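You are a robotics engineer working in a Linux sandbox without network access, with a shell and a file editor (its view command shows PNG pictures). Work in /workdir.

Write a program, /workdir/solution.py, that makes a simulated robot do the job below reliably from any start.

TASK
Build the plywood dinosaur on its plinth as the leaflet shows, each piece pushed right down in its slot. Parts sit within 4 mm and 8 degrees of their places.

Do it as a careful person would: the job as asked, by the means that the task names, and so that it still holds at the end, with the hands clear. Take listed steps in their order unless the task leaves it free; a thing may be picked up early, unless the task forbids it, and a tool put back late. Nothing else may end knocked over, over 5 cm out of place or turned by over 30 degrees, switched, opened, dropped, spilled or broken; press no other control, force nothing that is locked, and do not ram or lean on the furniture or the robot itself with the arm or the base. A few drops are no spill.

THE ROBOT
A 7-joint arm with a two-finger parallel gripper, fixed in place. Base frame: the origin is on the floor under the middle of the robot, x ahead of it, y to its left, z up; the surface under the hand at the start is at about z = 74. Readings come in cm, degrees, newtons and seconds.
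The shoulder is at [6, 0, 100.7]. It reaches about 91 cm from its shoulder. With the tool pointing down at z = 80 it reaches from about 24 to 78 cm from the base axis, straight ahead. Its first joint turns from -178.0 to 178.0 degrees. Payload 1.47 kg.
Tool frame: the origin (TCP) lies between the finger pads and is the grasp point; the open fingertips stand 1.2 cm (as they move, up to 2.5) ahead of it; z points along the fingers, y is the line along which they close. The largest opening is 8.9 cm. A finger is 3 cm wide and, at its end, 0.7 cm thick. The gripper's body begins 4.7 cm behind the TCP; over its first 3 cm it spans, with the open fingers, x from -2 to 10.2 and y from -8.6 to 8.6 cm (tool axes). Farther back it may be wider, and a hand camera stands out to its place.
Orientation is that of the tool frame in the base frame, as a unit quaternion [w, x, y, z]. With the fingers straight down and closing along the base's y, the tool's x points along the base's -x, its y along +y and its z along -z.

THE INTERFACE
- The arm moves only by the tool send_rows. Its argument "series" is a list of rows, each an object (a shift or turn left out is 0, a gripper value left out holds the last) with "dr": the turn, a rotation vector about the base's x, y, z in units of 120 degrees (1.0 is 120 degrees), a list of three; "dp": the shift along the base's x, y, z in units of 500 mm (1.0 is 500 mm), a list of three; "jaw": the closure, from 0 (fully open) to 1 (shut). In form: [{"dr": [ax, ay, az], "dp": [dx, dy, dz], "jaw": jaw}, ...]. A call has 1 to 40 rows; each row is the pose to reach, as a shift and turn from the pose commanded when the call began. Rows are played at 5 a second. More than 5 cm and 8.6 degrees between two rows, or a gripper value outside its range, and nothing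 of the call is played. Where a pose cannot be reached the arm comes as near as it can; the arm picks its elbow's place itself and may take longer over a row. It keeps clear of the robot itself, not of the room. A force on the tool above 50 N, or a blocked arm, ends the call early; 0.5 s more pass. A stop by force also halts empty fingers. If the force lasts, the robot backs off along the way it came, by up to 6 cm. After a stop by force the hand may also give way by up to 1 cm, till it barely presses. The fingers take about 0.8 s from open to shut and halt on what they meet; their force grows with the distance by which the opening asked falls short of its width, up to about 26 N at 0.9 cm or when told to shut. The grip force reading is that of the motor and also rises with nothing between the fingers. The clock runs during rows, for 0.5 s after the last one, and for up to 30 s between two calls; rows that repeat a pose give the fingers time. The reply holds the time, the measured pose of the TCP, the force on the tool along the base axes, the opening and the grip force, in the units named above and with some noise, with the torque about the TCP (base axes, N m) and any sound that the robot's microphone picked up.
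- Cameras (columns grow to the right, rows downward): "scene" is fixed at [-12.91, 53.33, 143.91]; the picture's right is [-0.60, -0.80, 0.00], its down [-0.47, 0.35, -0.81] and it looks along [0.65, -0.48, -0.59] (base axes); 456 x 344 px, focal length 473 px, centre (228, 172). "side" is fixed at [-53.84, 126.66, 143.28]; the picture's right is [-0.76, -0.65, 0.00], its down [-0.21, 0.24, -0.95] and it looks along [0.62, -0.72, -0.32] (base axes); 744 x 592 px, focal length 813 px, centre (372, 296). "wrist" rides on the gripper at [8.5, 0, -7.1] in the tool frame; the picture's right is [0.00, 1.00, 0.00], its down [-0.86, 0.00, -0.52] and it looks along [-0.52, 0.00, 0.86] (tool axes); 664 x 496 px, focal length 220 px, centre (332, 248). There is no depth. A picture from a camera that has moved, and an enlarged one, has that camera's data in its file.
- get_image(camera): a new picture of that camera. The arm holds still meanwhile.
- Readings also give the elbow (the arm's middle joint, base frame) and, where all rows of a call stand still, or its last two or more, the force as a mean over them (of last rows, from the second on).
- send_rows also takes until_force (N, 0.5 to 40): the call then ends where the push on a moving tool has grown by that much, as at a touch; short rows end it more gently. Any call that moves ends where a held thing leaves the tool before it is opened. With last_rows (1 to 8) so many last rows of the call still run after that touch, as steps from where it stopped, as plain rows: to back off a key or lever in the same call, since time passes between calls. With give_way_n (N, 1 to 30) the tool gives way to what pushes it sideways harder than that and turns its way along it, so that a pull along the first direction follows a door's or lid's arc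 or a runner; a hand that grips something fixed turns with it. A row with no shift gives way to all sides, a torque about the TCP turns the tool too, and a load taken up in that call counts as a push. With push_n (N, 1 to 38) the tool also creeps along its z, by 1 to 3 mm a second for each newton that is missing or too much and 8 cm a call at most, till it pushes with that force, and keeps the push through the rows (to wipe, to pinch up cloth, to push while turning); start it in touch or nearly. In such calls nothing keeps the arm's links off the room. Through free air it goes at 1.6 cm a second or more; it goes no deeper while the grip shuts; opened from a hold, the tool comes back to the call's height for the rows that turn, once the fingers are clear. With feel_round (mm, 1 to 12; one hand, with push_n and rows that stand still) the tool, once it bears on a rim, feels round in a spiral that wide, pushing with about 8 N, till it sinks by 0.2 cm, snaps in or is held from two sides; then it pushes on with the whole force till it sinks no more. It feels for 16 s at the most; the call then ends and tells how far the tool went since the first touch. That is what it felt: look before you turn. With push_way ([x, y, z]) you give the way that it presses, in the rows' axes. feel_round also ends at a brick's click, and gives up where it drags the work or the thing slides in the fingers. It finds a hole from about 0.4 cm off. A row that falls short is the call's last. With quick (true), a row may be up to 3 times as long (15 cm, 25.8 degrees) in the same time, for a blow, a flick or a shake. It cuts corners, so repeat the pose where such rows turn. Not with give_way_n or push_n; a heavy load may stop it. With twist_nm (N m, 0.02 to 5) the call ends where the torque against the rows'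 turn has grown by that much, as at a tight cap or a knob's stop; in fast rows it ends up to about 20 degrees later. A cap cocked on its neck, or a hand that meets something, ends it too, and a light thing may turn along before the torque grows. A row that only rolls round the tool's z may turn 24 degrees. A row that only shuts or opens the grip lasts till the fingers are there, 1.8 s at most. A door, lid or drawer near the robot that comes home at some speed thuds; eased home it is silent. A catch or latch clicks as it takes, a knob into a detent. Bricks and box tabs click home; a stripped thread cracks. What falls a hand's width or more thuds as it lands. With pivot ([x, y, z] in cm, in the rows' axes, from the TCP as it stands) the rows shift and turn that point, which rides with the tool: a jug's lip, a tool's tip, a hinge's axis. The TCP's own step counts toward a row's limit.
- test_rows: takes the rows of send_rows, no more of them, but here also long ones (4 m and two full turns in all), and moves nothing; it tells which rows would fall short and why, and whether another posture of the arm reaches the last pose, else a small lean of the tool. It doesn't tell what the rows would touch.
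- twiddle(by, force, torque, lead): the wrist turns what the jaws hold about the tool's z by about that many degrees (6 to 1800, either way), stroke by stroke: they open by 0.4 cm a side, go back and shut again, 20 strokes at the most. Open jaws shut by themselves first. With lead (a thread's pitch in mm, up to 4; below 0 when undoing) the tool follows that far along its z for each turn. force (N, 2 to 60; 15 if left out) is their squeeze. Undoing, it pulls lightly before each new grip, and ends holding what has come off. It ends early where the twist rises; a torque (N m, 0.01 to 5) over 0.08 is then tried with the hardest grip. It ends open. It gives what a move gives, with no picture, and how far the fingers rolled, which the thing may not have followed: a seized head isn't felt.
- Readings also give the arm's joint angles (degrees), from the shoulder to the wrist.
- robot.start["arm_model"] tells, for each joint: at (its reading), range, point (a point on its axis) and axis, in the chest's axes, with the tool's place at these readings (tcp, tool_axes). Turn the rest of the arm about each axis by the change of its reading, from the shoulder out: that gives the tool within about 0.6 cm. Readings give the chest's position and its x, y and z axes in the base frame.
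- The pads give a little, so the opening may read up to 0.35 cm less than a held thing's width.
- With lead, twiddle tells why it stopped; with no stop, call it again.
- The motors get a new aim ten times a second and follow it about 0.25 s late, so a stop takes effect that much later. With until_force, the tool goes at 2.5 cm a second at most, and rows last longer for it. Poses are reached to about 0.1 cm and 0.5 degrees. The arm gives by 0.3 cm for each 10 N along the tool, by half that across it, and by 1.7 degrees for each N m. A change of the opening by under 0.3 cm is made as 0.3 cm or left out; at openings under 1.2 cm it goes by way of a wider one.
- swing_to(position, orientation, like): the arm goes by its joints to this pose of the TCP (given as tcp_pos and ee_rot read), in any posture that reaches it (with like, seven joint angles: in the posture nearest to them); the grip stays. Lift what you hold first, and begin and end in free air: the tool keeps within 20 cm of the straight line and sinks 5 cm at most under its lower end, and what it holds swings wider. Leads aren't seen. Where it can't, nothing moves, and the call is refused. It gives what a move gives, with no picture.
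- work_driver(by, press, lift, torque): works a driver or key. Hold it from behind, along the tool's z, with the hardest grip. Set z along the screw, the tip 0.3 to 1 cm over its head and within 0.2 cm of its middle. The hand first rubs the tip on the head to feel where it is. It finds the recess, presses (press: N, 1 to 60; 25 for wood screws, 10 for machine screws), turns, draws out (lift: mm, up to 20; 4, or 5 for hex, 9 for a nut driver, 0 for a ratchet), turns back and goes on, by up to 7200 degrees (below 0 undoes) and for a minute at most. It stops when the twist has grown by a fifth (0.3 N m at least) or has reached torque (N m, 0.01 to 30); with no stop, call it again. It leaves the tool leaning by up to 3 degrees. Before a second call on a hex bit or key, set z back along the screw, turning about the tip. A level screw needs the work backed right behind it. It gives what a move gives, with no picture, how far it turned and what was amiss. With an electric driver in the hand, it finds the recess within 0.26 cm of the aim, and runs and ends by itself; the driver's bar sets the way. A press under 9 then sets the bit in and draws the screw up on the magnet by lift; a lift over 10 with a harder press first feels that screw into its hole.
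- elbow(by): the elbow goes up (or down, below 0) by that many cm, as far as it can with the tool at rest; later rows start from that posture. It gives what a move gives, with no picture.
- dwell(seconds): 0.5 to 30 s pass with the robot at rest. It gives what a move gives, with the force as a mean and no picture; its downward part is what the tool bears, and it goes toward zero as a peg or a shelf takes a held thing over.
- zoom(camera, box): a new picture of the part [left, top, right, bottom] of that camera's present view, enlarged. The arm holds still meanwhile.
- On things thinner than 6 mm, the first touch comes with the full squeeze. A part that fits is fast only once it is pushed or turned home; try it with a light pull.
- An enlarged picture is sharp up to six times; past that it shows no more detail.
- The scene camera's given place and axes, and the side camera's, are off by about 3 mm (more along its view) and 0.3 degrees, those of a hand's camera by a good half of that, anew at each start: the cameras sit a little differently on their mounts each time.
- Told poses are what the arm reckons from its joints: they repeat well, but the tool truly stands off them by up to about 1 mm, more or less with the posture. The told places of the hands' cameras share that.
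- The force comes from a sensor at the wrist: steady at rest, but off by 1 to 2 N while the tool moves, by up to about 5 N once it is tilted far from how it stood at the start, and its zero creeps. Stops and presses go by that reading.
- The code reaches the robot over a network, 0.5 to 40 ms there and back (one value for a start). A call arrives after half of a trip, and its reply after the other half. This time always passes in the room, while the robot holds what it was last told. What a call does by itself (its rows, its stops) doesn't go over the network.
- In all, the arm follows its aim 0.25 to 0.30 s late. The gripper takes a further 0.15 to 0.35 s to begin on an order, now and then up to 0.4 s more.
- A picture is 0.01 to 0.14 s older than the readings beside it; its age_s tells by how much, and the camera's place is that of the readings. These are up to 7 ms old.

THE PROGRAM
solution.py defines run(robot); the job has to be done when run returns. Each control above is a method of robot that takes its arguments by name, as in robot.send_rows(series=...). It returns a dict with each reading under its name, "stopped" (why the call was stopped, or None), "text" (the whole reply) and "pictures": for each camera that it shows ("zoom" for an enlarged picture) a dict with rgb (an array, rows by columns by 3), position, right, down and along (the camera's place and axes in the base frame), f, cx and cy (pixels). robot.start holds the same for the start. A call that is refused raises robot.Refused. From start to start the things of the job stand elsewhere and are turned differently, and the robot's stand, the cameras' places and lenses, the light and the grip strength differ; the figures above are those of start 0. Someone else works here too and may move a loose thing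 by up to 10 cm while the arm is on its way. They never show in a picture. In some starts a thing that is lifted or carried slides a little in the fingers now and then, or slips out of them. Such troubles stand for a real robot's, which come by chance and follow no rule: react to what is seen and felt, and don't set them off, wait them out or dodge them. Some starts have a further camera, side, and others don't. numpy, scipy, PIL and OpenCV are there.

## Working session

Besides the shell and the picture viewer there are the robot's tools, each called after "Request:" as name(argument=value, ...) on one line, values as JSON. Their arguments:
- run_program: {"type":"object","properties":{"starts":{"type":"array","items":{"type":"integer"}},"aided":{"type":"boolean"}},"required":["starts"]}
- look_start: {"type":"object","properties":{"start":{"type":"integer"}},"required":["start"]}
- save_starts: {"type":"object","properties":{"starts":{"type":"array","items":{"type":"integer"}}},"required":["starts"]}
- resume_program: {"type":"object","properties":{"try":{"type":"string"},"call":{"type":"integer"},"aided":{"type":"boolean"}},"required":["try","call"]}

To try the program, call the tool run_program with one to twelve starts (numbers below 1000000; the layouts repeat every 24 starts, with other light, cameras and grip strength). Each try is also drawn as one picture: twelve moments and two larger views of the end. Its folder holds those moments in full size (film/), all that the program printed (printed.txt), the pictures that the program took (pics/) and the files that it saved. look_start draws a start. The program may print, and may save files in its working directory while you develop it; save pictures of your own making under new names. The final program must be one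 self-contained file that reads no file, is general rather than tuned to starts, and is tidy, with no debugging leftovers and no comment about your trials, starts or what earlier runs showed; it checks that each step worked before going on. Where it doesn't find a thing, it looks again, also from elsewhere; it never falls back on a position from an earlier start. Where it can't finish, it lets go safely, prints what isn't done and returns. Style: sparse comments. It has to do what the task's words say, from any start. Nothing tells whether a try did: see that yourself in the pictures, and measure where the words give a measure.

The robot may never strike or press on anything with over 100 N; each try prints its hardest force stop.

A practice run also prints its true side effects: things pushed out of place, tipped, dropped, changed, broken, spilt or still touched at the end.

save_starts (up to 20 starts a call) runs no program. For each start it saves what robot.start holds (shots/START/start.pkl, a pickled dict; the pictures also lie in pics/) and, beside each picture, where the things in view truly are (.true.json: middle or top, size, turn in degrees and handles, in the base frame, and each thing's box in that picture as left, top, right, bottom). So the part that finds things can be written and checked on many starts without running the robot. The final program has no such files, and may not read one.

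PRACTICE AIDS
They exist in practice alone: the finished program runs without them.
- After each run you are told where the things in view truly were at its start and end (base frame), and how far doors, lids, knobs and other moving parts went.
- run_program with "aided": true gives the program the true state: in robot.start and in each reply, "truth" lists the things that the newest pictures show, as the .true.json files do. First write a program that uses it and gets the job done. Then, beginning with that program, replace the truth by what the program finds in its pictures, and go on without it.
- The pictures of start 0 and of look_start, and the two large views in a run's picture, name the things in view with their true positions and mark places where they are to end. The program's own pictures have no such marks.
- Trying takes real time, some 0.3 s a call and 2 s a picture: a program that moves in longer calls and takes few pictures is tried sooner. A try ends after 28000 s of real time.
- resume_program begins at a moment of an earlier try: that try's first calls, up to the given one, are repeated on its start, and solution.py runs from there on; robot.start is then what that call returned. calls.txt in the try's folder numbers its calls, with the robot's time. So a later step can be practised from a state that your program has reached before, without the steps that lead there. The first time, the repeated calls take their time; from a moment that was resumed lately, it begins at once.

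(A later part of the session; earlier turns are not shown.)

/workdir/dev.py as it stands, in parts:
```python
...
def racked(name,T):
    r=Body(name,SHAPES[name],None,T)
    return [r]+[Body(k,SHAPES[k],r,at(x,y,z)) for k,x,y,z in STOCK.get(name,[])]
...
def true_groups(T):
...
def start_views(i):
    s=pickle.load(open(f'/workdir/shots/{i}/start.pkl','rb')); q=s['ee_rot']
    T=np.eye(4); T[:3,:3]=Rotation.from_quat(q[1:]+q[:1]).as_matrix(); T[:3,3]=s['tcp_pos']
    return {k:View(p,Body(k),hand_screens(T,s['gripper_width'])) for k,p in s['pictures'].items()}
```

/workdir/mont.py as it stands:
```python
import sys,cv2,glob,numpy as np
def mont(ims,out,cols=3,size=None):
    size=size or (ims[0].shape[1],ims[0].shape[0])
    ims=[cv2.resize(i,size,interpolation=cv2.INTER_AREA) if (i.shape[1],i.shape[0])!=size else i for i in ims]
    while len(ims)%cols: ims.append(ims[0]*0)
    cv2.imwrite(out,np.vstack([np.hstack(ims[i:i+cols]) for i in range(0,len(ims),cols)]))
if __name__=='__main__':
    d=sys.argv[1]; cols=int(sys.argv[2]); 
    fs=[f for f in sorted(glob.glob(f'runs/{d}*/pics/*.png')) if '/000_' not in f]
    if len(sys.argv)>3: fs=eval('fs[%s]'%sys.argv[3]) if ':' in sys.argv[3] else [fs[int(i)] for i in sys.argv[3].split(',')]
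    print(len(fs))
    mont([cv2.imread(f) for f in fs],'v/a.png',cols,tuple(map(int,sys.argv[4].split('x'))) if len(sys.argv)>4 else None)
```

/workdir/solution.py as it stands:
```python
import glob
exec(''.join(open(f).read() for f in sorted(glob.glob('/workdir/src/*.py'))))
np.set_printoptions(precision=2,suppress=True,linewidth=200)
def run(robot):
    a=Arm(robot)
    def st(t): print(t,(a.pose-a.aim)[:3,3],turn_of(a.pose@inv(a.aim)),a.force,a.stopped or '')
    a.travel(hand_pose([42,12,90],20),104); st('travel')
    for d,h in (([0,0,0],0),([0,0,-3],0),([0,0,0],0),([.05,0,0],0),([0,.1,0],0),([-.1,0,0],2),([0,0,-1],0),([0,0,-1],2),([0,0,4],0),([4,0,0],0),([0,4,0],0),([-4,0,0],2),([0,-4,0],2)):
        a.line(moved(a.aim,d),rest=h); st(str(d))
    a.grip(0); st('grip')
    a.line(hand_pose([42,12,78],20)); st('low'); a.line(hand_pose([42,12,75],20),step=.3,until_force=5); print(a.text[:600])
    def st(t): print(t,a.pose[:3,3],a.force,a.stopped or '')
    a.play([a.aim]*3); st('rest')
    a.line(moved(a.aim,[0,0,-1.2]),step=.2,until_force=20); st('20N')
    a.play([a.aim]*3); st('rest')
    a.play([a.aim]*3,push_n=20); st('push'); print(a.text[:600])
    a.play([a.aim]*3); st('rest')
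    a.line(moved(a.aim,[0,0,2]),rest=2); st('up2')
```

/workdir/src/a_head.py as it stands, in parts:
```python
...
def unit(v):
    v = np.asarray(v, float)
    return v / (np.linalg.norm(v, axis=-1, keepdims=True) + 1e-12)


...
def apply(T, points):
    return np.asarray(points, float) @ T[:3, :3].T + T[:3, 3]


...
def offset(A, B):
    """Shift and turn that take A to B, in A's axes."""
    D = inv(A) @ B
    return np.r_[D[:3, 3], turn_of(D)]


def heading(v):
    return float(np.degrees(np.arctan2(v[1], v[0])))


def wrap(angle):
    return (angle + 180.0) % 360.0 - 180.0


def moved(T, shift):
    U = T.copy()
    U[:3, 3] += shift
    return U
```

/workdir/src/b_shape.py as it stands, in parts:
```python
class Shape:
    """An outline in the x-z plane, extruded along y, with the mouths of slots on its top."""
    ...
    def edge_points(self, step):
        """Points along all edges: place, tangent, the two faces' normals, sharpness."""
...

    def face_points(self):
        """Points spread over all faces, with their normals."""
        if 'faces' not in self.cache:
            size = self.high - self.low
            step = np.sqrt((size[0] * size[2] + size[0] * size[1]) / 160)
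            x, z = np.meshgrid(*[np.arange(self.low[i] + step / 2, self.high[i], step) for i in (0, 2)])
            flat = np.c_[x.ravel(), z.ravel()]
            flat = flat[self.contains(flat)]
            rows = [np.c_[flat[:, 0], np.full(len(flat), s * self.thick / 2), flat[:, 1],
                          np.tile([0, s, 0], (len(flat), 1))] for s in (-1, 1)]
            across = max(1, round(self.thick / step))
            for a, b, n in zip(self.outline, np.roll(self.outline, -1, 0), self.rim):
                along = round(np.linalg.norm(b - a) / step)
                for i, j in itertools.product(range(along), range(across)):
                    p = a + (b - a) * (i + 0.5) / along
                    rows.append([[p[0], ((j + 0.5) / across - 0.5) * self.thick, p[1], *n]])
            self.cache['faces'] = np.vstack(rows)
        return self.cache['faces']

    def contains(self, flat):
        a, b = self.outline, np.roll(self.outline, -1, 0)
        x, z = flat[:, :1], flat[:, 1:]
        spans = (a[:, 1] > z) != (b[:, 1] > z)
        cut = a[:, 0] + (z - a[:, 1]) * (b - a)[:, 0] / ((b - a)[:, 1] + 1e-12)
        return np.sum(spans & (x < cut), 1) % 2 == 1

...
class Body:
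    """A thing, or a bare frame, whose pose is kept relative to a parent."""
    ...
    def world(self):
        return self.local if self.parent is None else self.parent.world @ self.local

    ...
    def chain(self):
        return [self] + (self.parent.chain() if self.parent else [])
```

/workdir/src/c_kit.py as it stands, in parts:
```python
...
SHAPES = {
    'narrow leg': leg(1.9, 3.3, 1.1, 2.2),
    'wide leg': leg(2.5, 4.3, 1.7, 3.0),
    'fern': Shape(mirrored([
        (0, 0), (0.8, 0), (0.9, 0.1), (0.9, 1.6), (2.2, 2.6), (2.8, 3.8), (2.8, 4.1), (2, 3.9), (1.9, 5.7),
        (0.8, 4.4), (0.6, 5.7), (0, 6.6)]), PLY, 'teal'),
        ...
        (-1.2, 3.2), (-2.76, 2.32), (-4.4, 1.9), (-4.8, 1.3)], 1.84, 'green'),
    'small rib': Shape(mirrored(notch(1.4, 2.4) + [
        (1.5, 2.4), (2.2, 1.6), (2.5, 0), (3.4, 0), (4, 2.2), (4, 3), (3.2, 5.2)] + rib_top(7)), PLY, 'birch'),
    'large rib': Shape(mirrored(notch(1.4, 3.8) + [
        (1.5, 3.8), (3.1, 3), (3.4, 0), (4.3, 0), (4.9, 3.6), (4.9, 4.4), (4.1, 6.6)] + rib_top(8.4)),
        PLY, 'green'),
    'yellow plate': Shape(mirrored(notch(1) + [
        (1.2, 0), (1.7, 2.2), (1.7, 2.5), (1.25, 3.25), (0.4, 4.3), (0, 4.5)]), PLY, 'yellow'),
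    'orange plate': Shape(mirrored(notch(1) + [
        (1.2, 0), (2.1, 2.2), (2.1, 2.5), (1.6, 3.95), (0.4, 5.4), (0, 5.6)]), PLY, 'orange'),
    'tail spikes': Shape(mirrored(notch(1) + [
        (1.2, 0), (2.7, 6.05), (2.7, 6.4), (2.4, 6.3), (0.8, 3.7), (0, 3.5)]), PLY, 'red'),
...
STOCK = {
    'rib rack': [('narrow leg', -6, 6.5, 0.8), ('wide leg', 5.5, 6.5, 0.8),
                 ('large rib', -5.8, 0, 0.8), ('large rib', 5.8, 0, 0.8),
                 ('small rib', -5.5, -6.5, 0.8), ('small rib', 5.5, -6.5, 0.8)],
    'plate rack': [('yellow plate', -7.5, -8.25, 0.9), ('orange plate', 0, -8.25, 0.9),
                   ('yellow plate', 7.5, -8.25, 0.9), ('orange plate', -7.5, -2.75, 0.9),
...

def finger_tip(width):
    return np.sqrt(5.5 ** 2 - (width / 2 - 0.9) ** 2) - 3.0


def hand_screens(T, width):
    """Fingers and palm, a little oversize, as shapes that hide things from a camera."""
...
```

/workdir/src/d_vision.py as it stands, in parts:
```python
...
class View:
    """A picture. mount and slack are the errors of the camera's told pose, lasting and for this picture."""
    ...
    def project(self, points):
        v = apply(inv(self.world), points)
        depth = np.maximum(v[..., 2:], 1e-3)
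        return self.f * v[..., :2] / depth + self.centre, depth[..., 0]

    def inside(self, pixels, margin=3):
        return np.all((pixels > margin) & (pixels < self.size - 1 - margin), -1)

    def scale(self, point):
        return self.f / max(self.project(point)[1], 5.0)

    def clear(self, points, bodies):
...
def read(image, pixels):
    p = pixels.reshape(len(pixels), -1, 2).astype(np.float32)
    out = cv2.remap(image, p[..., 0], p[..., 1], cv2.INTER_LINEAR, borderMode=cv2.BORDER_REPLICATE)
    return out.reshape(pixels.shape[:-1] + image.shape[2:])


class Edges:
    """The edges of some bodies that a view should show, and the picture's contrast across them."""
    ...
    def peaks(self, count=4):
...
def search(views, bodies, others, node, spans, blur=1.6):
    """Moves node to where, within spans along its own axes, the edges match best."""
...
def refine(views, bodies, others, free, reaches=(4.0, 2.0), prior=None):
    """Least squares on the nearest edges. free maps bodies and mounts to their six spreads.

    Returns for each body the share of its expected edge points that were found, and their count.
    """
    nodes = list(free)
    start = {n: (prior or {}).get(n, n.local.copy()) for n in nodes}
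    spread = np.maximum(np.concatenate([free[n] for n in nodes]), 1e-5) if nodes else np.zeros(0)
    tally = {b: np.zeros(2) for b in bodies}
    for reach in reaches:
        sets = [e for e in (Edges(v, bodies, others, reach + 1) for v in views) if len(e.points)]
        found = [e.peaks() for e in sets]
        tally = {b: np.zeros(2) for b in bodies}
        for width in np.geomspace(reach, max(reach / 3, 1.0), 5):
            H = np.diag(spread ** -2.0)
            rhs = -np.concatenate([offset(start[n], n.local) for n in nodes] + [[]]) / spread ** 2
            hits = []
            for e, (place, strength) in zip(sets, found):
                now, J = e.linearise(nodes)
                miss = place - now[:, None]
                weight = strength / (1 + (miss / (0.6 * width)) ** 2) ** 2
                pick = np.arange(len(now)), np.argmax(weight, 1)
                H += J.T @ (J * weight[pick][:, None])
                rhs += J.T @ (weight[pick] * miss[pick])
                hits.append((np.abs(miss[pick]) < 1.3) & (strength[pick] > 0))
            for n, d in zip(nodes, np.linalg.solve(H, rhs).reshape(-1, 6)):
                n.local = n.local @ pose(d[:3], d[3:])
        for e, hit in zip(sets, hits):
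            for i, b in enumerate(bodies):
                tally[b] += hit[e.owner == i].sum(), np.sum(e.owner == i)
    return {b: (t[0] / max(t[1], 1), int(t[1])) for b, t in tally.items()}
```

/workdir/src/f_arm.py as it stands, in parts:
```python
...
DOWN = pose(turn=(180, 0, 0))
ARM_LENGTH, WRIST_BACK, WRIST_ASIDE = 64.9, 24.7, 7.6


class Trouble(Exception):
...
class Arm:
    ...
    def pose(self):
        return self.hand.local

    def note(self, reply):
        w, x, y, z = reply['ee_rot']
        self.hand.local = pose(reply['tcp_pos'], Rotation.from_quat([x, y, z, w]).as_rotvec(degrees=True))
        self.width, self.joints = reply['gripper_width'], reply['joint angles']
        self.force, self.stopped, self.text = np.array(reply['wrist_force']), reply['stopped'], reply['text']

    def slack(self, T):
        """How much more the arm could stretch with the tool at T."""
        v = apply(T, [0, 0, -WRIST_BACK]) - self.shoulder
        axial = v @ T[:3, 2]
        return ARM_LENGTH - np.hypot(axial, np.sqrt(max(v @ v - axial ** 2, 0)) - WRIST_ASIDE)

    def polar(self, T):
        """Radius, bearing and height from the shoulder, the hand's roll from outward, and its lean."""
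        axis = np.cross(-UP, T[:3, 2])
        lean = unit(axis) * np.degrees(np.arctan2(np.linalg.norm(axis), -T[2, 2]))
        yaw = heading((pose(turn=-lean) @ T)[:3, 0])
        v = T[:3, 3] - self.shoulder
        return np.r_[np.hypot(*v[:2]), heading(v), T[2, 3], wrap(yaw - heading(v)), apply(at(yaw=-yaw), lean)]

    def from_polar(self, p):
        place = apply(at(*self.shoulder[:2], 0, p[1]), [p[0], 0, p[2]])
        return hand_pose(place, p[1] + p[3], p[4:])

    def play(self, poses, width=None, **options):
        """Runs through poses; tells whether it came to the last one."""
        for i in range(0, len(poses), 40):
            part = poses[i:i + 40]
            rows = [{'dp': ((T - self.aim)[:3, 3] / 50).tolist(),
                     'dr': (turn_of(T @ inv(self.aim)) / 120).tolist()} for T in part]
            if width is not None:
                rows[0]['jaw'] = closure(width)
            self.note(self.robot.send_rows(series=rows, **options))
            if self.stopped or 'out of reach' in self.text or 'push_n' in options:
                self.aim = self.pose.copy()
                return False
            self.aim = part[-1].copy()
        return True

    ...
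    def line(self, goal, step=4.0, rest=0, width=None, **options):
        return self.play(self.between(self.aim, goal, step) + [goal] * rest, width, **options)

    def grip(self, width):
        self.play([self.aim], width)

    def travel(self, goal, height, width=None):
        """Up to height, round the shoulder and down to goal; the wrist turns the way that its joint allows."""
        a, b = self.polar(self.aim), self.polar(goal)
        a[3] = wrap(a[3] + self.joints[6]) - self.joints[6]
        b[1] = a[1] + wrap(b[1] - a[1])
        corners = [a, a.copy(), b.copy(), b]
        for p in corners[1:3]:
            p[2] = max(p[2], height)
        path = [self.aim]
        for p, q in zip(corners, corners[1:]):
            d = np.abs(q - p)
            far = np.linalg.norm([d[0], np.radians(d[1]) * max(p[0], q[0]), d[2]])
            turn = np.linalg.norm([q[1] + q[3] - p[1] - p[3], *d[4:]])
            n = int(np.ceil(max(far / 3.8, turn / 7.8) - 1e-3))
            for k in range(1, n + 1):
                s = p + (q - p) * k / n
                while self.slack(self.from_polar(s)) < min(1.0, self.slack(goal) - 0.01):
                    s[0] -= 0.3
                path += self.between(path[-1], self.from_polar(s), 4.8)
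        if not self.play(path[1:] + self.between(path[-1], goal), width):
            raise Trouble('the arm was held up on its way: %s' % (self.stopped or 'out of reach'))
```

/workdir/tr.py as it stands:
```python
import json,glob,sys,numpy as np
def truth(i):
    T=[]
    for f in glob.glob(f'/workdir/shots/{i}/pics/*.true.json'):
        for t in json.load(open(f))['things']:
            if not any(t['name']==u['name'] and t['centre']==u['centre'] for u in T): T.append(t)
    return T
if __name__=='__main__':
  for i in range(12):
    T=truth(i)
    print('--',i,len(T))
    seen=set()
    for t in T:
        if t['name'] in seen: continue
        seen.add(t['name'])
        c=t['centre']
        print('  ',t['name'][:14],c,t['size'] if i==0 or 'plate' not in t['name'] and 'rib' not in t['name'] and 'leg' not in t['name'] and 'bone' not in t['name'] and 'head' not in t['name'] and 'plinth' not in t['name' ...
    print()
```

View /workdir/v/a.png

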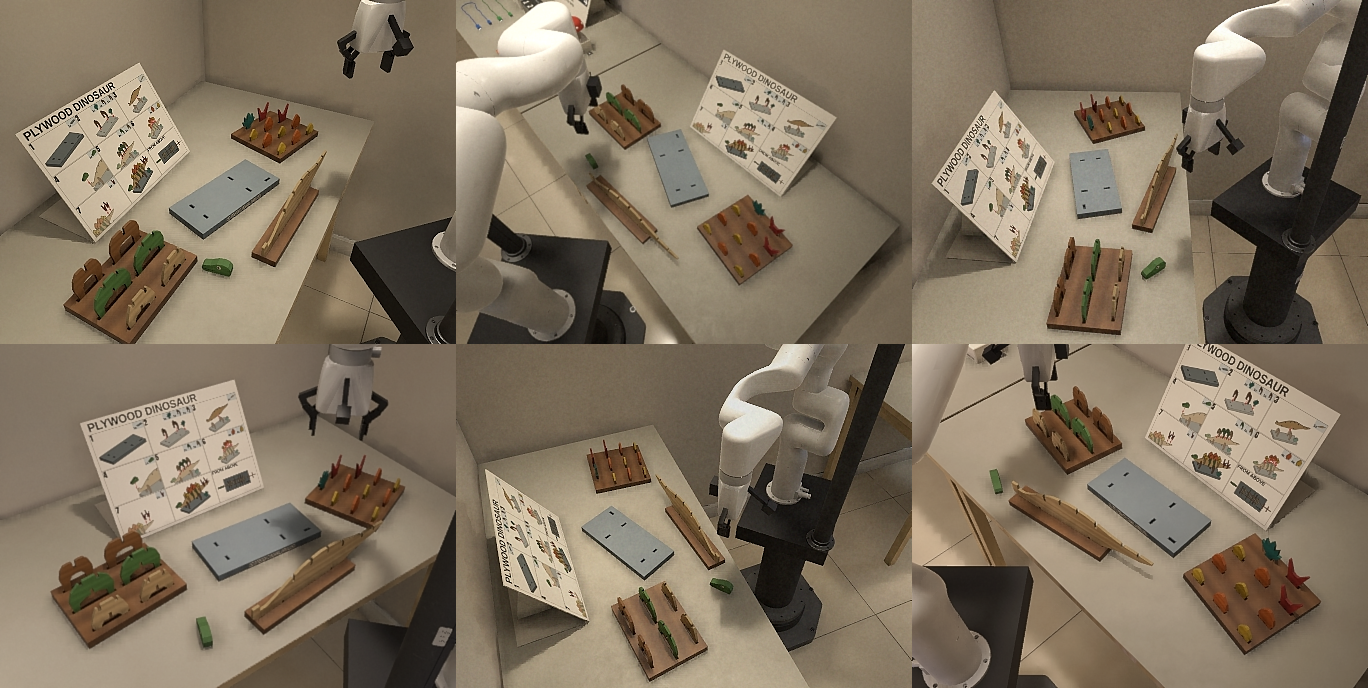

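```bash
cd /workdir && python3 - <<'E'
import re
s=open('src/d_vision.py').read()
s=s.replace('''    """Least squares on the nearest edges. free maps bodies and mounts to their six spreads.

    Returns for each body the share of its expected edge points that were found, and their count.
    """
''','''    """Least squares on the nearest edges. free maps bodies and mounts to their six spreads."""
''')
s=s.replace('''    spread = np.maximum(np.concatenate([free[n] for n in nodes]), 1e-5) if nodes else np.zeros(0)
    tally = {b: np.zeros(2) for b in bodies}
''','''    spread = np.maximum(np.concatenate([free[n] for n in nodes]), 1e-5)
''')
s=s.replace('''        tally = {b: np.zeros(2) for b in bodies}
        for width''','''        for width''')
s=s.replace(''' for n in nodes] + [[]]) / spread ** 2
            hits = []
''',''' for n in nodes]) / spread ** 2
''')
s=s.replace('''                hits.append((np.abs(miss[pick]) < 1.3) & (strength[pick] > 0))
''','')
s=s[:s.index('        for e, hit in zip(sets, hits):')]+'''

def match(views, bodies, others):
    """The share of the bodies' expected edge points that the pictures show."""
    found = total = 0
    for view in views:
        e = Edges(view, bodies, others, 3)
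        if len(e.points):
            place, strength = e.peaks()
            found += np.any((np.abs(place) < 1.3) & (strength > 0.42), 1).sum()
            total += len(place)
    return found / (total + 3)
'''
open('src/d_vision.py','w').write(s)

s=open('src/b_shape.py').read()
s=s.replace('''    def face_points(self):
        """Points spread over all faces, with their normals."""
        if 'faces' not in self.cache:
            size = self.high - self.low
            step = np.sqrt((size[0] * size[2] + size[0] * size[1]) / 160)
''','''    def face_points(self, step=None):
        """Points spread over all faces, with their normals."""
        size = self.high - self.low
        step = step or np.sqrt((size[0] * size[2] + size[0] * size[1]) / 160)
        if ('faces', step) not in self.cache:
''').replace("self.cache['faces']","self.cache['faces', step]")
open('src/b_shape.py','w').write(s)
E
cat > src/e_find.py <<'E'
# ---------------------------------------------------------------- finding things by their colours

def tints(view):
    if 'tints' not in view.levels:
        r, g, b = cv2.split(np.log(cv2.GaussianBlur(view.rgb.astype(np.float32), (0, 0), 0.9) + 4))
        view.levels['tints'] = np.dstack([r - g, b - g, g])
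    return view.levels['tints']


def table_tint(views, points):
    found = []
    for view in views:
        pixels = view.project(points)[0]
        found.append(read(tints(view), pixels)[view.inside(pixels) & view.clear(points, [])])
    return np.median(np.vstack(found), 0)


def likeness(view, colour):
    if colour not in view.levels:
        mean, spread = np.array(COLOURS[colour], np.float32)
        miss = np.sum(((tints(view) - np.float32(view.mount.white) - mean) / spread) ** 2, 2)
        view.levels[colour] = 1 / (1 + (miss / 6) ** 2)
    return view.levels[colour]


def covered(view, bodies):
    """The pixels that these bodies and the robot take up."""
    mask = np.zeros(view.rgb.shape[:2], np.uint8)
    for shape, T in view.screens + [(b.shape, b.world) for b in bodies]:
        o = shape.outline
        a, b = [apply(T, np.c_[o[:, 0], np.full(len(o), y), o[:, 1]]) for y in (shape.low[1], shape.high[1])]
        for face in [a, b, *np.stack([a, np.roll(a, 1, 0), np.roll(b, 1, 0), b], 1)]:
            pixels, depth = view.project(face)
            if depth.min() > 1:
                cv2.fillPoly(mask, [np.round(pixels).astype(np.int32)], 1)
    return cv2.dilate(mask, np.ones((3, 3), np.uint8)).astype(np.float32)


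def colour_match(views, bodies, others):
    """How far the faces that should be in view have the bodies' colours."""
    found = total = 0
    for view, body in itertools.product(views, bodies):
        p, T = body.shape.face_points(), body.world
        facing = np.sum(p[:, 3:] * unit(apply(inv(T), view.world[:3, 3]) - p[:, :3]), 1)
        points = apply(T, p[:, :3] + 0.03 * p[:, 3:])
        pixels = view.project(points)[0]
        weight = np.maximum(facing, 0) * view.inside(pixels) * view.clear(points, others)
        found += weight @ read(likeness(view, body.shape.colour), pixels)
        total += weight.sum()
    return found / (total + 2)


def sightings(views, root, bodies, others, centre, span, cell, count=5):
    """The likeliest poses of a group that stands on the table, by sliding its colours over the pictures."""
    level = root.world
    level[:2, 3] = 0
    size = int(span / cell)
    grid = np.stack(np.meshgrid(*[c + cell * np.arange(-size, size + 1) for c in centre[:2]]), -1)
    hidden = [covered(v, others) for v in views]
    maps, samples = {}, []
    for body in bodies:
        p = body.shape.face_points()
        T = level @ inv(root.world) @ body.world
        p = apply(T, p[:, :3])[p[:, 3:] @ T[2, :3] > (0.5 if body.shape.thick > 2 else -0.5)]
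        for x, y, z in p[np.random.default_rng(0).permutation(len(p))[:max(12, 90 // len(bodies))
                                                                      if body is not bodies[0] else 90]]:
            samples.append((x, y, (body.shape.colour, round(z / cell) * cell)))
    for colour, z in {s[2] for s in samples}:
        found, total = 0, 0.5
        for view, mask in zip(views, hidden):
            pixels = view.project(np.dstack([grid, np.full(grid.shape[:2], z)]))[0]
            weight = view.inside(pixels) * (1 - read(mask, pixels))
            found, total = found + weight * read(likeness(view, colour), pixels), total + weight
        maps[colour, z] = np.float32(found / total)
    flat = np.array([s[:2] + (0,) for s in samples])
    radius = np.linalg.norm(flat, axis=1).max()
    pad = int(radius / cell) + 2
    maps = {k: np.pad(m, pad) for k, m in maps.items()}
    yaws = np.linspace(0, 360, 4 * int(np.clip(1.2 * radius / cell, 6, 20)), endpoint=False)
    score = np.zeros((len(yaws),) + grid.shape[:2], np.float32)
    for plane, yaw in zip(score, yaws):
        for (j, i, _), s in zip(np.rint(apply(at(yaw=yaw), flat) / cell).astype(int) + pad, samples):
            plane += maps[s[2]][i:i + len(grid), j:j + len(grid)]
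    poses = []
    floor = 0.6 * score.max()
    while len(poses) < count and score.max() > floor:
        k, i, j = np.unravel_index(np.argmax(score), score.shape)
        poses.append(at(*grid[i, j], 0, yaws[k]) @ level)
        score[np.abs(wrap(yaws - yaws[k])) < 30, max(i - 4, 0):i + 5, max(j - 4, 0):j + 5] = 0
    return poses
E
python3 - <<'E'
s=open('/workdir/src/c_kit.py').read()
s=s.replace('''

def finger_tip''','''
# Mean and spread of ln(R/G), ln(B/G) and ln(G), less those of the table top.
COLOURS = {
    'blue': ((-0.09, 0.12, -0.15), (0.03, 0.035, 0.4)),
    'green': ((-0.31, -0.46, -0.7), (0.09, 0.13, 0.5)),
    'rack': ((0.26, -0.25, -0.8), (0.05, 0.07, 0.4)),
    'birch': ((0.15, -0.24, -0.45), (0.04, 0.055, 0.35)),
    'leg': ((0.35, -0.42, -0.95), (0.055, 0.09, 0.45)),
    'yellow': ((0.22, -0.87, -0.65), (0.06, 0.25, 0.5)),
    'orange': ((0.6, -0.62, -1.05), (0.1, 0.18, 0.5)),
    'red': ((0.72, -0.09, -1.45), (0.2, 0.09, 0.55)),
    'teal': ((-0.56, -0.02, -1.0), (0.18, 0.07, 0.55)),
    'paper': ((0.02, 0.01, 0.17), (0.03, 0.03, 0.09)),
}


def finger_tip''')
open('/workdir/src/c_kit.py','w').write(s)
E
cat > t3.py <<'E'
from dev import *
import time
def tablepts():
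    return np.array([[6+r*np.cos(a),r*np.sin(a),74] for r in range(30,72,2) for a in np.radians(range(-30,91,2))])
for i in range(12):
    V=start_views(i); G=true_groups(truth(i))
    for k,v in V.items(): v.mount.white=table_tint([v],tablepts())
    known=[];line=''
    for name in ['plinth','rib rack','plate rack','backbone rack','head']:
        t=time.time()
        g=racked(name,at(0,0,74))
        P=sightings([V['scene'],V['wrist']],g[0],g,known,(30,20),*( (75,1.0) if name!='head' else (60,.6)))
        e=[offset(G[name],p) for p in P]
        k=[j for j,d in enumerate(e) if np.hypot(*d[:2])<2.5 and abs(d[5])<15]
        line+=' | %s n%d k%s %s %.1fs'%(name[:5],len(P),k[:1],e[k[0]][[0,1,5]].round(1) if k else e[0][[0,1,5]].round(0),time.time()-t)
        known+=racked(name,G[name])
    print(i,line)
E
python3 t3.py
```

```text
0  | plint n5 k[1] [ 0.4  0.  -0.2] 0.1s | rib r n5 k[0] [-0.7  0.5 -0. ] 0.2s | plate n5 k[0] [-0.6 -0.6  2. ] 0.3s | backb n5 k[0] [-1.9  0.3 -0. ] 0.1s | head n5 k[0] [-0.4 -0.2  4. ] 0.1s
1  | plint n5 k[0] [-0.4 -0.6 -1.5] 0.1s | rib r n5 k[0] [-0.3 -1.5 -2. ] 0.2s | plate n5 k[0] [-0.5 -1.1  1. ] 0.2s | backb n5 k[0] [-2.2 -0.8  2. ] 0.1s | head n5 k[0] [ 0.1 -1.  -5. ] 0.1s
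2  | plint n5 k[0] [ 0.1 -0.3  0.4] 0.1s | rib r n5 k[0] [0.1 0.2 2. ] 0.2s | plate n5 k[0] [-0.7 -0.2  2. ] 0.3s | backb n5 k[0] [-0.8  0.4  1.5] 0.1s | head n5 k[0] [-0.4 -0.5  4. ] 0.1s
3  | plint n5 k[1] [ 1.  -0.3 -0.1] 0.1s | rib r n5 k[0] [-1.2  0.1  1. ] 0.2s | plate n5 k[0] [-1.8 -1.1 -1. ] 0.3s | backb n5 k[0] [-2.  -0.8  1. ] 0.1s | head n5 k[2] [-1.2 -0.8 -7. ] 0.1s
4  | plint n5 k[1] [-0.1  0.2  2.5] 0.1s | rib r n5 k[0] [ 0.  -0.2 -5. ] 0.2s | plate n5 k[0] [ 0.1 -0.   3. ] 0.2s | backb n5 k[0] [-1.3 -0.3 -1.5] 0.1s | head n5 k[0] [ 0.1 -0.9 -9. ] 0.1s
5  | plint n5 k[0] [-0.4  0.3  0.2] 0.1s | rib r n5 k[0] [1.  0.2 1. ] 0.2s | plate n5 k[0] [-0.7 -0.1  1. ] 0.3s | backb n5 k[0] [-1.1 -0.4  2.5] 0.1s | head n5 k[2] [  0.5  -0.5 -14. ] 0.1s
6  | plint n5 k[1] [-0.2 -0.3  1.7] 0.1s | rib r n5 k[0] [ 0.   0.1 -3. ] 0.2s | plate n5 k[0] [ 0.1 -0.   2. ] 0.2s | backb n5 k[0] [-0.1 -0.3  0.5] 0.1s | head n5 k[2] [-0.  -0.7  0. ] 0.1s
7  | plint n5 k[0] [-0.4 -0.2 -2.6] 0.1s | rib r n5 k[0] [ 0.6 -0.5  1. ] 0.2s | plate n5 k[0] [ 0.2 -1.3 -3. ] 0.3s | backb n5 k[0] [ 0.1 -0.5 -1. ] 0.1s | head n5 k[0] [-0.6 -0.3 10. ] 0.1s
8  | plint n5 k[0] [ 0.  -0.7  0.4] 0.1s | rib r n5 k[0] [0.5 0.2 3. ] 0.2s | plate n5 k[0] [-0.1 -0.1  0. ] 0.2s | backb n5 k[0] [-1.6 -0.7  4. ] 0.1s | head n5 k[0] [-0.1 -0.2  3. ] 0.1s
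9  | plint n5 k[0] [-0.1  0.2 -3.3] 0.1s | rib r n5 k[0] [-0.8 -0.4 -1. ] 0.2s | plate n5 k[0] [ 0.1 -0.3 -2. ] 0.2s | backb n5 k[0] [-0.6 -0.4  1. ] 0.1s | head n5 k[0] [ 0.2 -0.2  3. ] 0.1s
10  | plint n5 k[1] [ 0.2  0.5 -1.9] 0.1s | rib r n5 k[0] [-0.4 -0.2  3. ] 0.2s | plate n5 k[0] [-1.6 -0.9  4. ] 0.3s | backb n5 k[0] [-1.3 -0.5  1. ] 0.1s | head n5 k[0] [-0.   0.1 -2. ] 0.1s
11  | plint n5 k[0] [-0.3  0.6  3.1] 0.1s | rib r n5 k[3] [-0.7  1.1  1. ] 0.2s | plate n5 k[0] [-2.2  1.   1. ] 0.3s | backb n5 k[0] [-1.   1.6  1. ] 0.1s | head n5 k[0] [ 0.1 -0.9 -4. ] 0.1s
```

```bash
cd /workdir && cat > t3.py <<'E'
from dev import *
from scipy.optimize import least_squares
for i,c in {8:[(117,193),(263,145),(235,36),(81,50)],1:[(95,242),(190,150),(138,63),(15,133)],4:[(691-456,116),(782-456,195),(831-456,117),(723-456,50)]}.items():
    v=start_views(i)['scene'];P=true_groups(truth(i))['plinth']
    def f(p):
        T=at(p[0],p[1],74,p[2])@pose(turn=(-p[5],0,0))
        return (v.project(apply(T,[[-p[3]/2,0,0],[p[3]/2,0,0],[p[3]/2,0,p[4]],[-p[3]/2,0,p[4]]]))[0]-c).ravel()
    r=least_squares(f,[55,55,-45,40,30,30]);print(i,r.x,np.abs(r.fun).max(),apply(inv(P),[*r.x[:2],74]))
E
python3 t3.py
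```

```text
8 [ 43.16  61.04 -55.99  40.7   33.54  39.6 ] 6.466617416147443 [-7.91 17.43  0.  ]
1 [ 48.4   64.84 -45.7   41.51  29.84  31.12] 0.8104312844238848 [-13.11  15.69   0.  ]
4 [ 53.57  58.54 -42.99  43.78  28.16  29.6 ] 3.6960515270698124 [ -0.3  -21.18   0.  ]
```

```bash
cd /workdir && python3 - <<'E'
s=open('src/c_kit.py').read()
s=s.replace("    'paper': ((0.02, 0.01, 0.17), (0.03, 0.03, 0.09)),\n","")
open('src/c_kit.py','w').write(s)
s=open('src/f_arm.py').read()
s=s.replace('''        self.width, self.joints = reply['gripper_width'], reply['joint angles']
''','''        self.width, self.joints, self.elbow = reply['gripper_width'], reply['joint angles'], reply['elbow']
''')
s=s.replace('''    def slack(self, T):''','''    def screens(self):
        joints = [self.shoulder - 30 * UP, self.shoulder, np.array(self.elbow),
                  apply(self.pose, [0, 0, -WRIST_BACK])]
        links = []
        for a, b in zip(joints, joints[1:]):
            d = b - a
            T = at(*a, heading(d)) @ pose(turn=(0, -np.degrees(np.arcsin(unit(d)[2])), 0))
            far = np.linalg.norm(d) + 5
            links.append((Shape([(-5, -6), (far, -6), (far, 6), (-5, 6)], 12), T))
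        return hand_screens(self.pose, self.width) + links

    def slack(self, T):''')
s=s.replace('''        corners = [a, a.copy(), b.copy(), b]
        for p in corners[1:3]:
            p[2] = max(p[2], height)
''','''        corners = [p.copy() for p in (a, a, a, b, b, b)]
        for p in corners[1:5]:
            p[2] = max(p[2], height)
        for p in corners[2:4]:
            p[0] = min(p[0], max(SWEEP_RADIUS, min(a[0], b[0])))
''').replace("ARM_LENGTH, WRIST_BACK, WRIST_ASIDE = 64.9, 24.7, 7.6","ARM_LENGTH, WRIST_BACK, WRIST_ASIDE = 64.9, 24.7, 7.6\nSWEEP_RADIUS = 60")
s=s.replace('''            self.note(self.robot.send_rows(series=rows, **options))
''','''            self.note(self.robot.send_rows(series=rows, **options))
            debug('play', len(rows), options, width, 'off', (self.pose - part[-1])[:3, 3], 'F', self.force, 'w', self.width, self.stopped)
''')
open('src/f_arm.py','w').write(s)
E
cat > src/g_eyes.py <<'E'
class Eyes:
    def __init__(self, robot, arm):
        self.robot, self.arm = robot, arm
        self.first = robot.start['pictures']
        self.mounts = {name: Body(name) for name in self.first}
        self.fixed = [name for name in self.first if name != 'wrist']
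        self.wrist = inv(arm.pose) @ View(self.first['wrist'], None).told

    def view(self, camera, picture):
        view = View(picture, self.mounts[camera])
        if camera == 'wrist':
            self.arm.hand.local = view.told @ inv(self.wrist)
        view.screens = self.arm.screens()
        return view

    def picture(self, camera):
        return self.view(camera, self.robot.get_image(camera=camera)['pictures'][camera])

    def expected(self, camera):
        view = View(self.first[camera], self.mounts[camera], self.arm.screens())
        if camera == 'wrist':
            view.told = self.arm.pose @ self.wrist
        return view

    def zoom(self, camera, points):
        view = self.expected(camera)
        pixels = np.clip(view.project(points)[0], 0, view.size)
        low, high = pixels.min(0), pixels.max(0)
        size = view.size * np.clip(np.max((high - low) / view.size), 1 / 6, 1)
        corner = np.clip((low + high - size) / 2, 0, view.size - size)
        box = [int(round(v)) for v in (*corner, *(corner + size))]
        return self.view(camera, self.robot.zoom(camera=camera, box=box)['pictures']['zoom'])

    def best_fixed(self, bodies, others):
        """The fixed camera that shows most of these bodies, if any does."""
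        def worth(camera):
            view = self.expected(camera)
            points = np.vstack([apply(b.world, b.shape.edge_points(0.5)[:, :3]) for b in bodies])
            seen = view.inside(view.project(points)[0]) & view.clear(points, [o for o in others if o not in bodies])
            return seen.mean() * view.scale(points.mean(0))
        camera = max(self.fixed, key=worth)
        return camera if worth(camera) > 0.5 else None

    def close_up(self, points, bodies, others):
        cameras = ['wrist', self.best_fixed(bodies, others)]
        return [self.zoom(camera, points) for camera in cameras if camera]


E
cat > src/h_grasp.py <<'E'
# ---------------------------------------------------------------- choosing a grasp

TIP = 2.5


def hand_hits(T, width, points, floor):
    """Whether the hand at T, with some room round it, would meet these points or the table."""
    w = width / 2
    boxes = np.array([(-1.85, 1.85, w + 0.95, TIP + 0.25), (-1, 1, w + 1.6, TIP - 0.6),
                      (-1.7, 1.7, w + 3, TIP - 2.8), (-2.8, 11, 7, -4), (-7, 11, 7, -7.5)])
    corners = [(x, s * y, z) for a, b, y, z in boxes for x in (a, b) for s in (-1, 1)]
    if apply(T, corners)[:, 2].min() < floor:
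        return True
    x, y, z = apply(inv(T), points).T
    return any(np.any((x > a) & (x < b) & (np.abs(y) < c) & (z < d)) for a, b, c, d in boxes)


def surface(bodies, near, radius=24):
    points = np.vstack([apply(b.world, p[:, :3]) for b in bodies
                        for p in (b.shape.edge_points(0.35), b.shape.face_points(1.0))])
    return points[np.linalg.norm(points[:, :2] - near[:2], axis=1) < radius]


def grasps(shape, push_x):
    """Hand poses in a piece's own frame, with their costs, best first: upright, deep and over push_x."""
    if 'grasps' not in shape.cache:
        x, z = np.meshgrid(*[np.arange(shape.low[i] + 0.1, shape.high[i], 0.2) for i in (0, 2)])
        flat = np.c_[x.ravel(), z.ravel()]
        flat = flat[shape.contains(flat)]
        face = np.c_[flat[:, 0], np.zeros(len(flat)), flat[:, 1]]
        top = flat[np.abs(flat[:, 0] - push_x) < 1.6, 1].max()
        found = []
        for tilt, side, x, z in itertools.product(range(-54, 55, 9), (0, 180), push_x + np.arange(-4, 4.1, 0.5),
                                                  top - np.arange(0.4, 3.9, 0.2)):
            G = pose((x, 0, z), (0, tilt, 0)) @ at(yaw=side) @ DOWN @ at(z=-TIP)
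            p = apply(inv(G), face)
            held = (np.abs(p[:, 0]) < 1.6) & (p[:, 2] < TIP)
            area = 0.04 * held.sum()
            if area > 1.8 and p[held, 2].min() > TIP - 3.3 and p[:, 2].min() > -4:
                lever = abs(face[held, 0].mean() - push_x)
                found.append((abs(tilt) / 12 + 0.7 * lever + 12 / area, G))
        shape.cache['grasps'] = sorted(found, key=lambda g: g[0])
    return shape.cache['grasps']


E
cat > src/i_job.py <<'E'
# ---------------------------------------------------------------- the job

FOOT = 0.4
TABLE_BELOW_SHOULDER = 26.7

# Spreads of a pose: x, y, z, and the turns about them.
ON_TABLE = (0.4, 0.4, 0.08, 0.08, 0.08, 1.5)
IN_SLOT = (0.08, 0.04, 0.04, 0.8, 0.5, 0.5)
IN_HAND = (0.3, 0.03, 0.3, 0.3, 3.0, 0.3)
WOBBLE = (0.06, 0.06, 0.06, 0.04, 0.04, 0.04)


class Seat:
    """A piece's place on its base, and how far it slides in."""

    def __init__(self, kind, base, local, depth, push_x=0.0):
        self.kind, self.base, self.local, self.depth, self.push_x = kind, base, local, depth, push_x
        self.piece = None
        self.turns = (0,) if kind in ('backbone', 'head') else (0, 180)

    @property
    def world(self):
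        return self.base.piece.world @ self.local


def leaflet(plinth):
    ground = Seat('plinth', None, None, 0)
    ground.piece = plinth
    seats = [Seat('narrow leg', ground, at(-10, 0, FOOT, 90), 2 - FOOT),
             Seat('wide leg', ground, at(5, 0, FOOT, 90), 2 - FOOT),
             Seat('fern', ground, at(11.8, -4.2, FOOT), 2 - FOOT)]
    bone = Seat('backbone', ground, at(-2.5, 0, FOOT + 5), 3.1, 1.0)
    ribs = [Seat(kind, bone, at(x, 0, z, 90), 3.2) for kind, x, z in (
        ('small rib', -5, 1.5), ('large rib', 0, 1.8), ('large rib', 5, 2.2), ('small rib', 10, 2.6))]
    plates = [Seat(kind, rib, at(x, 0, z, 90), 2.3) for rib in ribs for x in (-1.8, 1.8)
              for kind, z in [('yellow plate', 4.7) if rib.kind == 'small rib' else ('orange plate', 6.1)]]
    spikes = [Seat('tail spikes', bone, at(x, 0, z, 90), 2.1) for x, z in ((17, 4.0), (21.2, 3.8))]
    return seats + [bone, Seat('head', bone, at(-15, 0, 3.1), 1.5, -0.2)] + ribs + plates + spikes


class Job:
    def __init__(self, robot):
        self.arm = Arm(robot)
        self.eyes = Eyes(robot, self.arm)
        self.table = Body('table', local=at(z=self.arm.shoulder[2] - TABLE_BELOW_SHOULDER))
        self.hold = Body('hold', parent=self.arm.hand)
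        self.bodies = []
        self.seats = []

    @property
    def floor(self):
        return self.table.local[2, 3]

    def family(self, root):
        return [b for b in self.bodies if root in b.chain()]

    def root(self, body):
        return body.chain()[-2]

    # ------------------------------------------------------------ seeing

    def group(self, name):
        root = Body(name, SHAPES[name], self.table)
        return [root] + [Body(kind, SHAPES[kind], root, at(x, y, z)) for kind, x, y, z in STOCK.get(name, [])]

    def level(self, root):
        """The root's pose, set flat on the table."""
        return at(*root.local[:2, 3], 0, heading(root.local[:3, 0]))

    def locate(self, views, group, centre, span):
        """Looks for a group all over the pictures and leaves it where it fits best."""
        root = group[0]
        others = [b for b in self.bodies if b not in group]
        small = np.ptp(root.shape.corners[:, 0]) < 12
        before, root.local = root.local, np.eye(4)
        found = []
        for T in sightings(views, root, group, others, centre, span, 0.6 if small else 1.0):
            root.put(self.table, T)
            search(views, group, others + group, root, (1.2, 1.2, 0, 0, 0, 15) if small else (2.6, 1.8, 0, 0, 0, 5))
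            refine(views, group, others + group, {root: (1, 1, 0, 0, 0, 4)}, (6, 3))
            fits = match(views, group, others + group), colour_match(views, group, others + group)
            debug('  candidate', root.name, root.world[:2, 3], heading(root.world[:3, 0]), np.array(fits))
            found.append((fits[0] + fits[1], fits, root.local))
        _, fits, T = max(found, key=lambda f: f[0], default=(0, (0, 0), None))
        good = fits[0] > 0.35 and fits[1] > 0.4
        root.local = T if good else before
        return good

    def lookout(self, bearing, roll, radius=50, lean=0):
        self.arm.travel(self.arm.from_polar([radius, bearing, self.floor + 29, roll, 0, -lean, 0]), self.floor + 29)
        self.arm.play([self.arm.aim])
        return self.eyes.picture('wrist')

    def survey(self):
        arm, eyes = self.arm, self.eyes
        views = [eyes.view(camera, picture) for camera, picture in eyes.first.items()]
        ahead = np.array([apply(at(*arm.shoulder[:2], self.floor, a), [r, 0, 0])
                          for r in range(30, 72, 2) for a in range(-30, 91, 2)])
        for view in views:
            view.mount.white = table_tint([view], ahead)
        plinth = self.group('plinth')
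        seen = self.locate(views, plinth, arm.shoulder + [25, 15, 0], 70)
        bearing = heading(plinth[0].middle - arm.shoulder) if seen else 30
        views += [self.lookout(bearing + 38, 90), self.lookout(bearing, 0, 48, 45), self.lookout(bearing - 42, -90)]
        for name in ('plinth', 'rib rack', 'plate rack', 'backbone rack', 'head'):
            group = self.group(name)
            if not self.locate(views, group, arm.shoulder + [25, 15, 0], 75):
                raise Trouble('the %s was not found' % name)
            self.bodies += group
        self.calibrate(views)
        self.seats = leaflet(self.bodies[0])

    def calibrate(self, views):
        free = {b: (1, 1, 0, 0, 0, 3) for b in self.bodies if b.parent is self.table}
        free.update({v.slack: WOBBLE for v in views if v.mount.name == 'wrist'})
        free.update({m: (0.2,) * 6 if name == 'wrist' else (0.4,) * 3 + (0.3,) * 3
                     for name, m in self.eyes.mounts.items()})
        free[self.table] = (0, 0, 0.5, 0, 0, 0)
        refine(views, self.bodies, self.bodies, free, (8, 5, 3, 2, 2))
        debug('calibrated table', self.floor, {k: offset(np.eye(4), m.local) for k, m in self.eyes.mounts.items()})
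        debug('match', [round(match([v], self.bodies, self.bodies), 2) for v in views], show=(views, self.bodies))

    def fit(self, views, root, loose, spans=None):
        """Fits a group, some of its pieces one by one, and what the hand holds."""
        group, held = self.family(root), self.family(self.hold)
        free = {root: ON_TABLE, **{b: IN_SLOT for b in loose if b is not root}}
        free.update({v.slack: WOBBLE for v in views if v.mount.name != 'wrist'})
        prior = {root: self.level(root)}
        if held:
            free[self.hold] = IN_HAND
            search(views, held, self.bodies, self.hold, (0.5, 0, 0.5, 0, 5, 0), 2.5)
        search(views, group, self.bodies, root, (0.3, 0.3, 0, 0, 0, 1), 2.5)
        refine(views, group + held, self.bodies, free, (8, 4, 2), prior)

    # ------------------------------------------------------------ handling

    def opening(self, piece):
        return piece.shape.thick + 2.0

    def cruise(self):
        """The height above which the hand and its load are clear of everything."""
        tops = [apply(b.world, b.shape.corners)[:, 2].max() for b in self.bodies if self.hold not in b.chain()]
        lows = [apply(b.world, b.shape.corners)[:, 2].min() for b in self.family(self.hold)]
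        hang = max([4.0] + [self.arm.pose[2, 3] - z for z in lows])
        return max(tops) + 3 + hang

    def reachable(self, T, rise):
        _, _, _, roll, lean_x, lean_y, _ = self.arm.polar(T)
        inward = lean_y * np.cos(np.radians(roll)) + lean_x * np.sin(np.radians(roll))
        return abs(roll) < 160 and inward < 6 and min(self.arm.slack(T), self.arm.slack(moved(T, rise * UP))) > 0.8

    def plan(self, piece, seat):
        """The best grasp that suits both the piece's place and its seat, and the turn at the seat."""
        others = [b for b in self.bodies if b is not piece]
        here, there = piece.world, seat.world
        near_here, near_there = surface(others, here[:3, 3]), surface(others, there[:3, 3])
        best = (np.inf, None, None)
        for cost, G in grasps(piece.shape, seat.push_x):
            if cost > best[0]:
                break
            if not self.reachable(here @ G, 9.5) or hand_hits(here @ G, self.opening(piece), near_here, self.floor):
                continue
            for turn in seat.turns:
                T = there @ at(yaw=turn) @ G
                total = cost + (abs(self.arm.polar(T)[3]) + abs(self.arm.polar(here @ G)[3]) / 3) / 600
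                if total < best[0] and self.reachable(T, seat.depth + 4) and not hand_hits(
                        T, piece.shape.thick + 1.2, near_there, self.floor):
                    best = (total, G, turn)
        if best[1] is None:
            raise Trouble('no grasp suits the %s' % piece.name)
        debug('grasp', piece.name, 'cost %.2f' % best[0], apply(best[1], [0, 0, TIP]), best[1][:3, 2], 'turn', best[2], self.arm.polar(here @ best[1]))
        return best[1:]

    def around(self, body, margin):
        corners = apply(body.world, body.shape.corners)
        return np.vstack([corners + d for d in margin * np.vstack([np.eye(3), -np.eye(3)])])

    def pick(self, piece, seat):
        arm, root = self.arm, self.root(piece)
        G, turn = self.plan(piece, seat)
        top = apply(piece.world, piece.shape.corners)[:, 2].max()
        rise = top + 2.5 - apply(piece.world @ G, [0, 0, TIP])[2]
        arm.travel(moved(piece.world @ G, rise * UP), self.cruise(), self.opening(piece))
        arm.play([arm.aim])
        views = self.eyes.close_up(self.around(piece, 3), [piece], self.bodies)
        before = piece.world
        self.fit(views, root, [piece])
        debug('pick fit', offset(before, piece.world), [round(match([v], b, self.bodies), 2) for v in views for b in ([piece], self.family(root))], show=(views, self.bodies))
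        arm.line(moved(piece.world @ G, (rise - 1.5) * UP))
        arm.line(piece.world @ G, 0.5, until_force=8)
        arm.grip(0)
        if abs(arm.width - piece.shape.thick) > 0.3:
            raise Trouble('missed the %s' % piece.name)
        self.hold.local = inv(G) @ at(*apply(G, [0, 0, TIP - 1]))
        piece.parent, piece.local = self.hold, inv(G @ self.hold.local)
        arm.line(moved(arm.aim, 2.5 * UP), 0.8)
        return turn

    def place(self, piece, seat, turn):
        arm = self.arm

        def goal():
            return seat.world @ at(yaw=turn) @ inv(piece.world) @ arm.pose

        base = seat.base.piece
        arm.travel(moved(goal(), (seat.depth + 1.0) * UP), self.cruise())
        for _ in range(3):
            arm.play([arm.aim])
            frame = np.vstack([self.around(piece, 1), apply(seat.world, piece.shape.corners) - UP])
            views = self.eyes.close_up(frame, [piece, base], self.bodies)
            before = self.hold.local, base.world
            self.fit(views, self.root(base), self.family(self.root(base)))
            hover = moved(goal(), (seat.depth + 1.0) * UP)
            error = offset(arm.aim, hover)
            debug('place fit hold', offset(before[0], self.hold.local), 'base', offset(before[1], base.world), [round(match([v], b, self.bodies), 2) for v in views for b in ([piece], self.family(self.root(base)))], show=(views, self.bodies))
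            target = goal()
            arm.line(hover)
            if np.linalg.norm(error[:3]) < 0.4 and np.linalg.norm(error[3:]) < 2:
                break
        arm.line(moved(target, -0.3 * UP), 0.3, until_force=6)
        arm.play([arm.aim] * 2)
        debug('gap', (arm.pose - target)[:3, 3], arm.force)
        arm.line(moved(target, -1.0 * UP), 0.1, until_force=20)
        arm.play([arm.aim] * 2)
        debug('gap', (arm.pose - target)[:3, 3], arm.force)
        piece.put(base, seat.world)
        seat.piece = piece
        arm.grip(piece.shape.thick + 1.2)
        arm.line(moved(arm.aim, 5 * UP), 1.5, rest=1)
        views = self.eyes.close_up(self.around(piece, 2), [piece], self.bodies)
        self.fit(views, self.root(base), self.family(self.root(base)))
        debug('seated', offset(seat.world, piece.world), [round(match([v], b, self.bodies), 2) for v in views for b in ([piece], self.family(self.root(base)))], show=(views, self.bodies))

    def build(self):
        self.survey()
        for seat in self.seats:
            debug('=====', seat.kind)
            spare = [b for b in self.bodies if b.name == seat.kind and self.root(b).name != 'plinth']
            piece = min(spare, key=lambda b: np.linalg.norm(b.middle - self.arm.shoulder))
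            self.place(piece, seat, self.pick(piece, seat))
        self.arm.line(moved(self.arm.aim, 8 * UP))


def run(robot):
    try:
        Job(robot).build()
    except Trouble as trouble:
        print('Not finished: %s.' % trouble)
E
cat > debugger.py <<'E'


# ---- dev only
import pickle as _pk, time as _tm, os as _os
np.set_printoptions(precision=2, suppress=True, linewidth=220)
_LOG = open('log.txt', 'w'); _N = [0]
def _overlay(v, bodies):
    g = 175 / max(np.quantile(v.rgb, .9), 20)
    im = np.clip(v.rgb[:, :, ::-1] * g, 0, 255).astype('u1').copy()
    e = Edges(v, bodies, bodies, 3, 6.0)
    if len(e.points):
        pl, st = e.peaks(); ok = ((np.abs(pl) < 1.3) & (st > .42)).any(1)
        for p, o in zip(e.pixels, ok):
            cv2.circle(im, tuple(np.round(p * 8).astype(int)), 8, (0, 255, 0) if o else (255, 0, 255), -1, cv2.LINE_AA, 3)
    return cv2.resize(im, (int(im.shape[1] * 400 / im.shape[0]), 400), interpolation=cv2.INTER_AREA)
def debug(*a, show=None):
    tag = ''
    if show:
        _N[0] += 1; tag = '[%03d]' % _N[0]
        cv2.imwrite('o%03d.jpg' % _N[0], np.hstack([_overlay(v, show[1]) for v in show[0]]))
    print('%5.0f' % _tm.process_time(), *a, tag, file=_LOG, flush=True)
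E
cat > build.sh <<'E'
#!/bin/sh
# ./build.sh dev|final
cd /workdir
if [ "$1" = final ]; then cat src/*.py | grep -v '^ *debug(' > solution.py; else cat src/*.py debugger.py $2 > solution.py; fi
python3 -m py_compile solution.py
E
chmod +x build.sh; for f in src/*.py; do python3 - "$f" <<'E'
import sys
s=open(sys.argv[1]).read().rstrip('\n')
open(sys.argv[1],'w').write(s+('\n' if 'job' in sys.argv[1] else '\n\n\n'))
E
done; ./build.sh dev
```

```text
(no output)
```

Request:
run_program(starts=[0], aided=true)

```text
start 0: the program ran to its end; ended at 609 s after 409 calls; force stops 0; side effects: none; picture: runs/011_start0/film.png
truly, at the start (base frame, cm): dinosaur plinth middle [53.1, -3.6, 75.0], turned -111.0 degrees; narrow leg piece middle [59.4, 34.3, 78.8], turned -108.0 degrees; wide leg piece middle [55.9, 23.3, 78.8], turned -108.0 degrees; backbone piece middle [30.5, -7.4, 79.4], turned -99.0 degrees; head piece middle [34.3, 21.7, 75.7], turned -84.0 degrees; small rib piece middle [46.8, 37.7, 78.3], turned -108.0 degrees; yellow back plate middle [44.9, -28.6, 77.1], turned -86.0 degrees; yellow back plate middle [50.9, -35.7, 77.1], turned -86.0 degrees; large rib piece middle [53.1, 36.0, 79.0], turned -108.0 degrees; orange back plate middle [45.4, -36.1, 77.7], turned -86.0 degrees; orange back plate middle [50.4, -28.2, 77.7], turned -86.0 degrees; large rib piece middle [49.6, 25.0, 79.0], turned -108.0 degrees; orange back plate middle [51.4, -43.2, 77.7], turned -86.0 degrees; orange back plate middle [56.4, -35.3, 77.7], turned -86.0 degrees; small rib piece middle [43.5, 27.2, 78.3], turned -108.0 degrees; yellow back plate middle [46.0, -43.6, 77.1], turned -86.0 degrees
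truly, at the end (base frame, cm): dinosaur plinth middle [53.1, -3.6, 75.0], turned -111.0 degrees; narrow leg piece middle [56.7, 5.7, 78.8], turned 159.0 degrees; wide leg piece middle [51.3, -8.2, 78.8], turned 159.0 degrees; backbone piece middle [52.4, -5.4, 84.3], turned -111.0 degrees; head piece middle [60.0, 14.1, 84.8], turned -111.0 degrees; small rib piece middle [50.4, -10.6, 85.9], turned 158.0 degrees; yellow back plate middle [54.2, 4.0, 88.2], turned 68.0 degrees; yellow back plate middle [48.7, -9.9, 89.3], turned 68.0 degrees; large rib piece middle [52.2, -5.9, 86.2], turned 159.0 degrees; orange back plate middle [55.7, -1.9, 90.5], turned 69.0 degrees; orange back plate middle [52.4, -0.6, 90.5], turned 69.0 degrees; large rib piece middle [54.0, -1.3, 85.8], turned 159.0 degrees; orange back plate middle [53.9, -6.6, 90.9], turned 69.0 degrees; orange back plate middle [50.6, -5.3, 90.9], turned 69.0 degrees; small rib piece middle [55.9, 3.4, 84.8], turned 158.0 degrees; yellow back plate middle [52.1, -11.2, 89.3], turned 68.0 degrees
```

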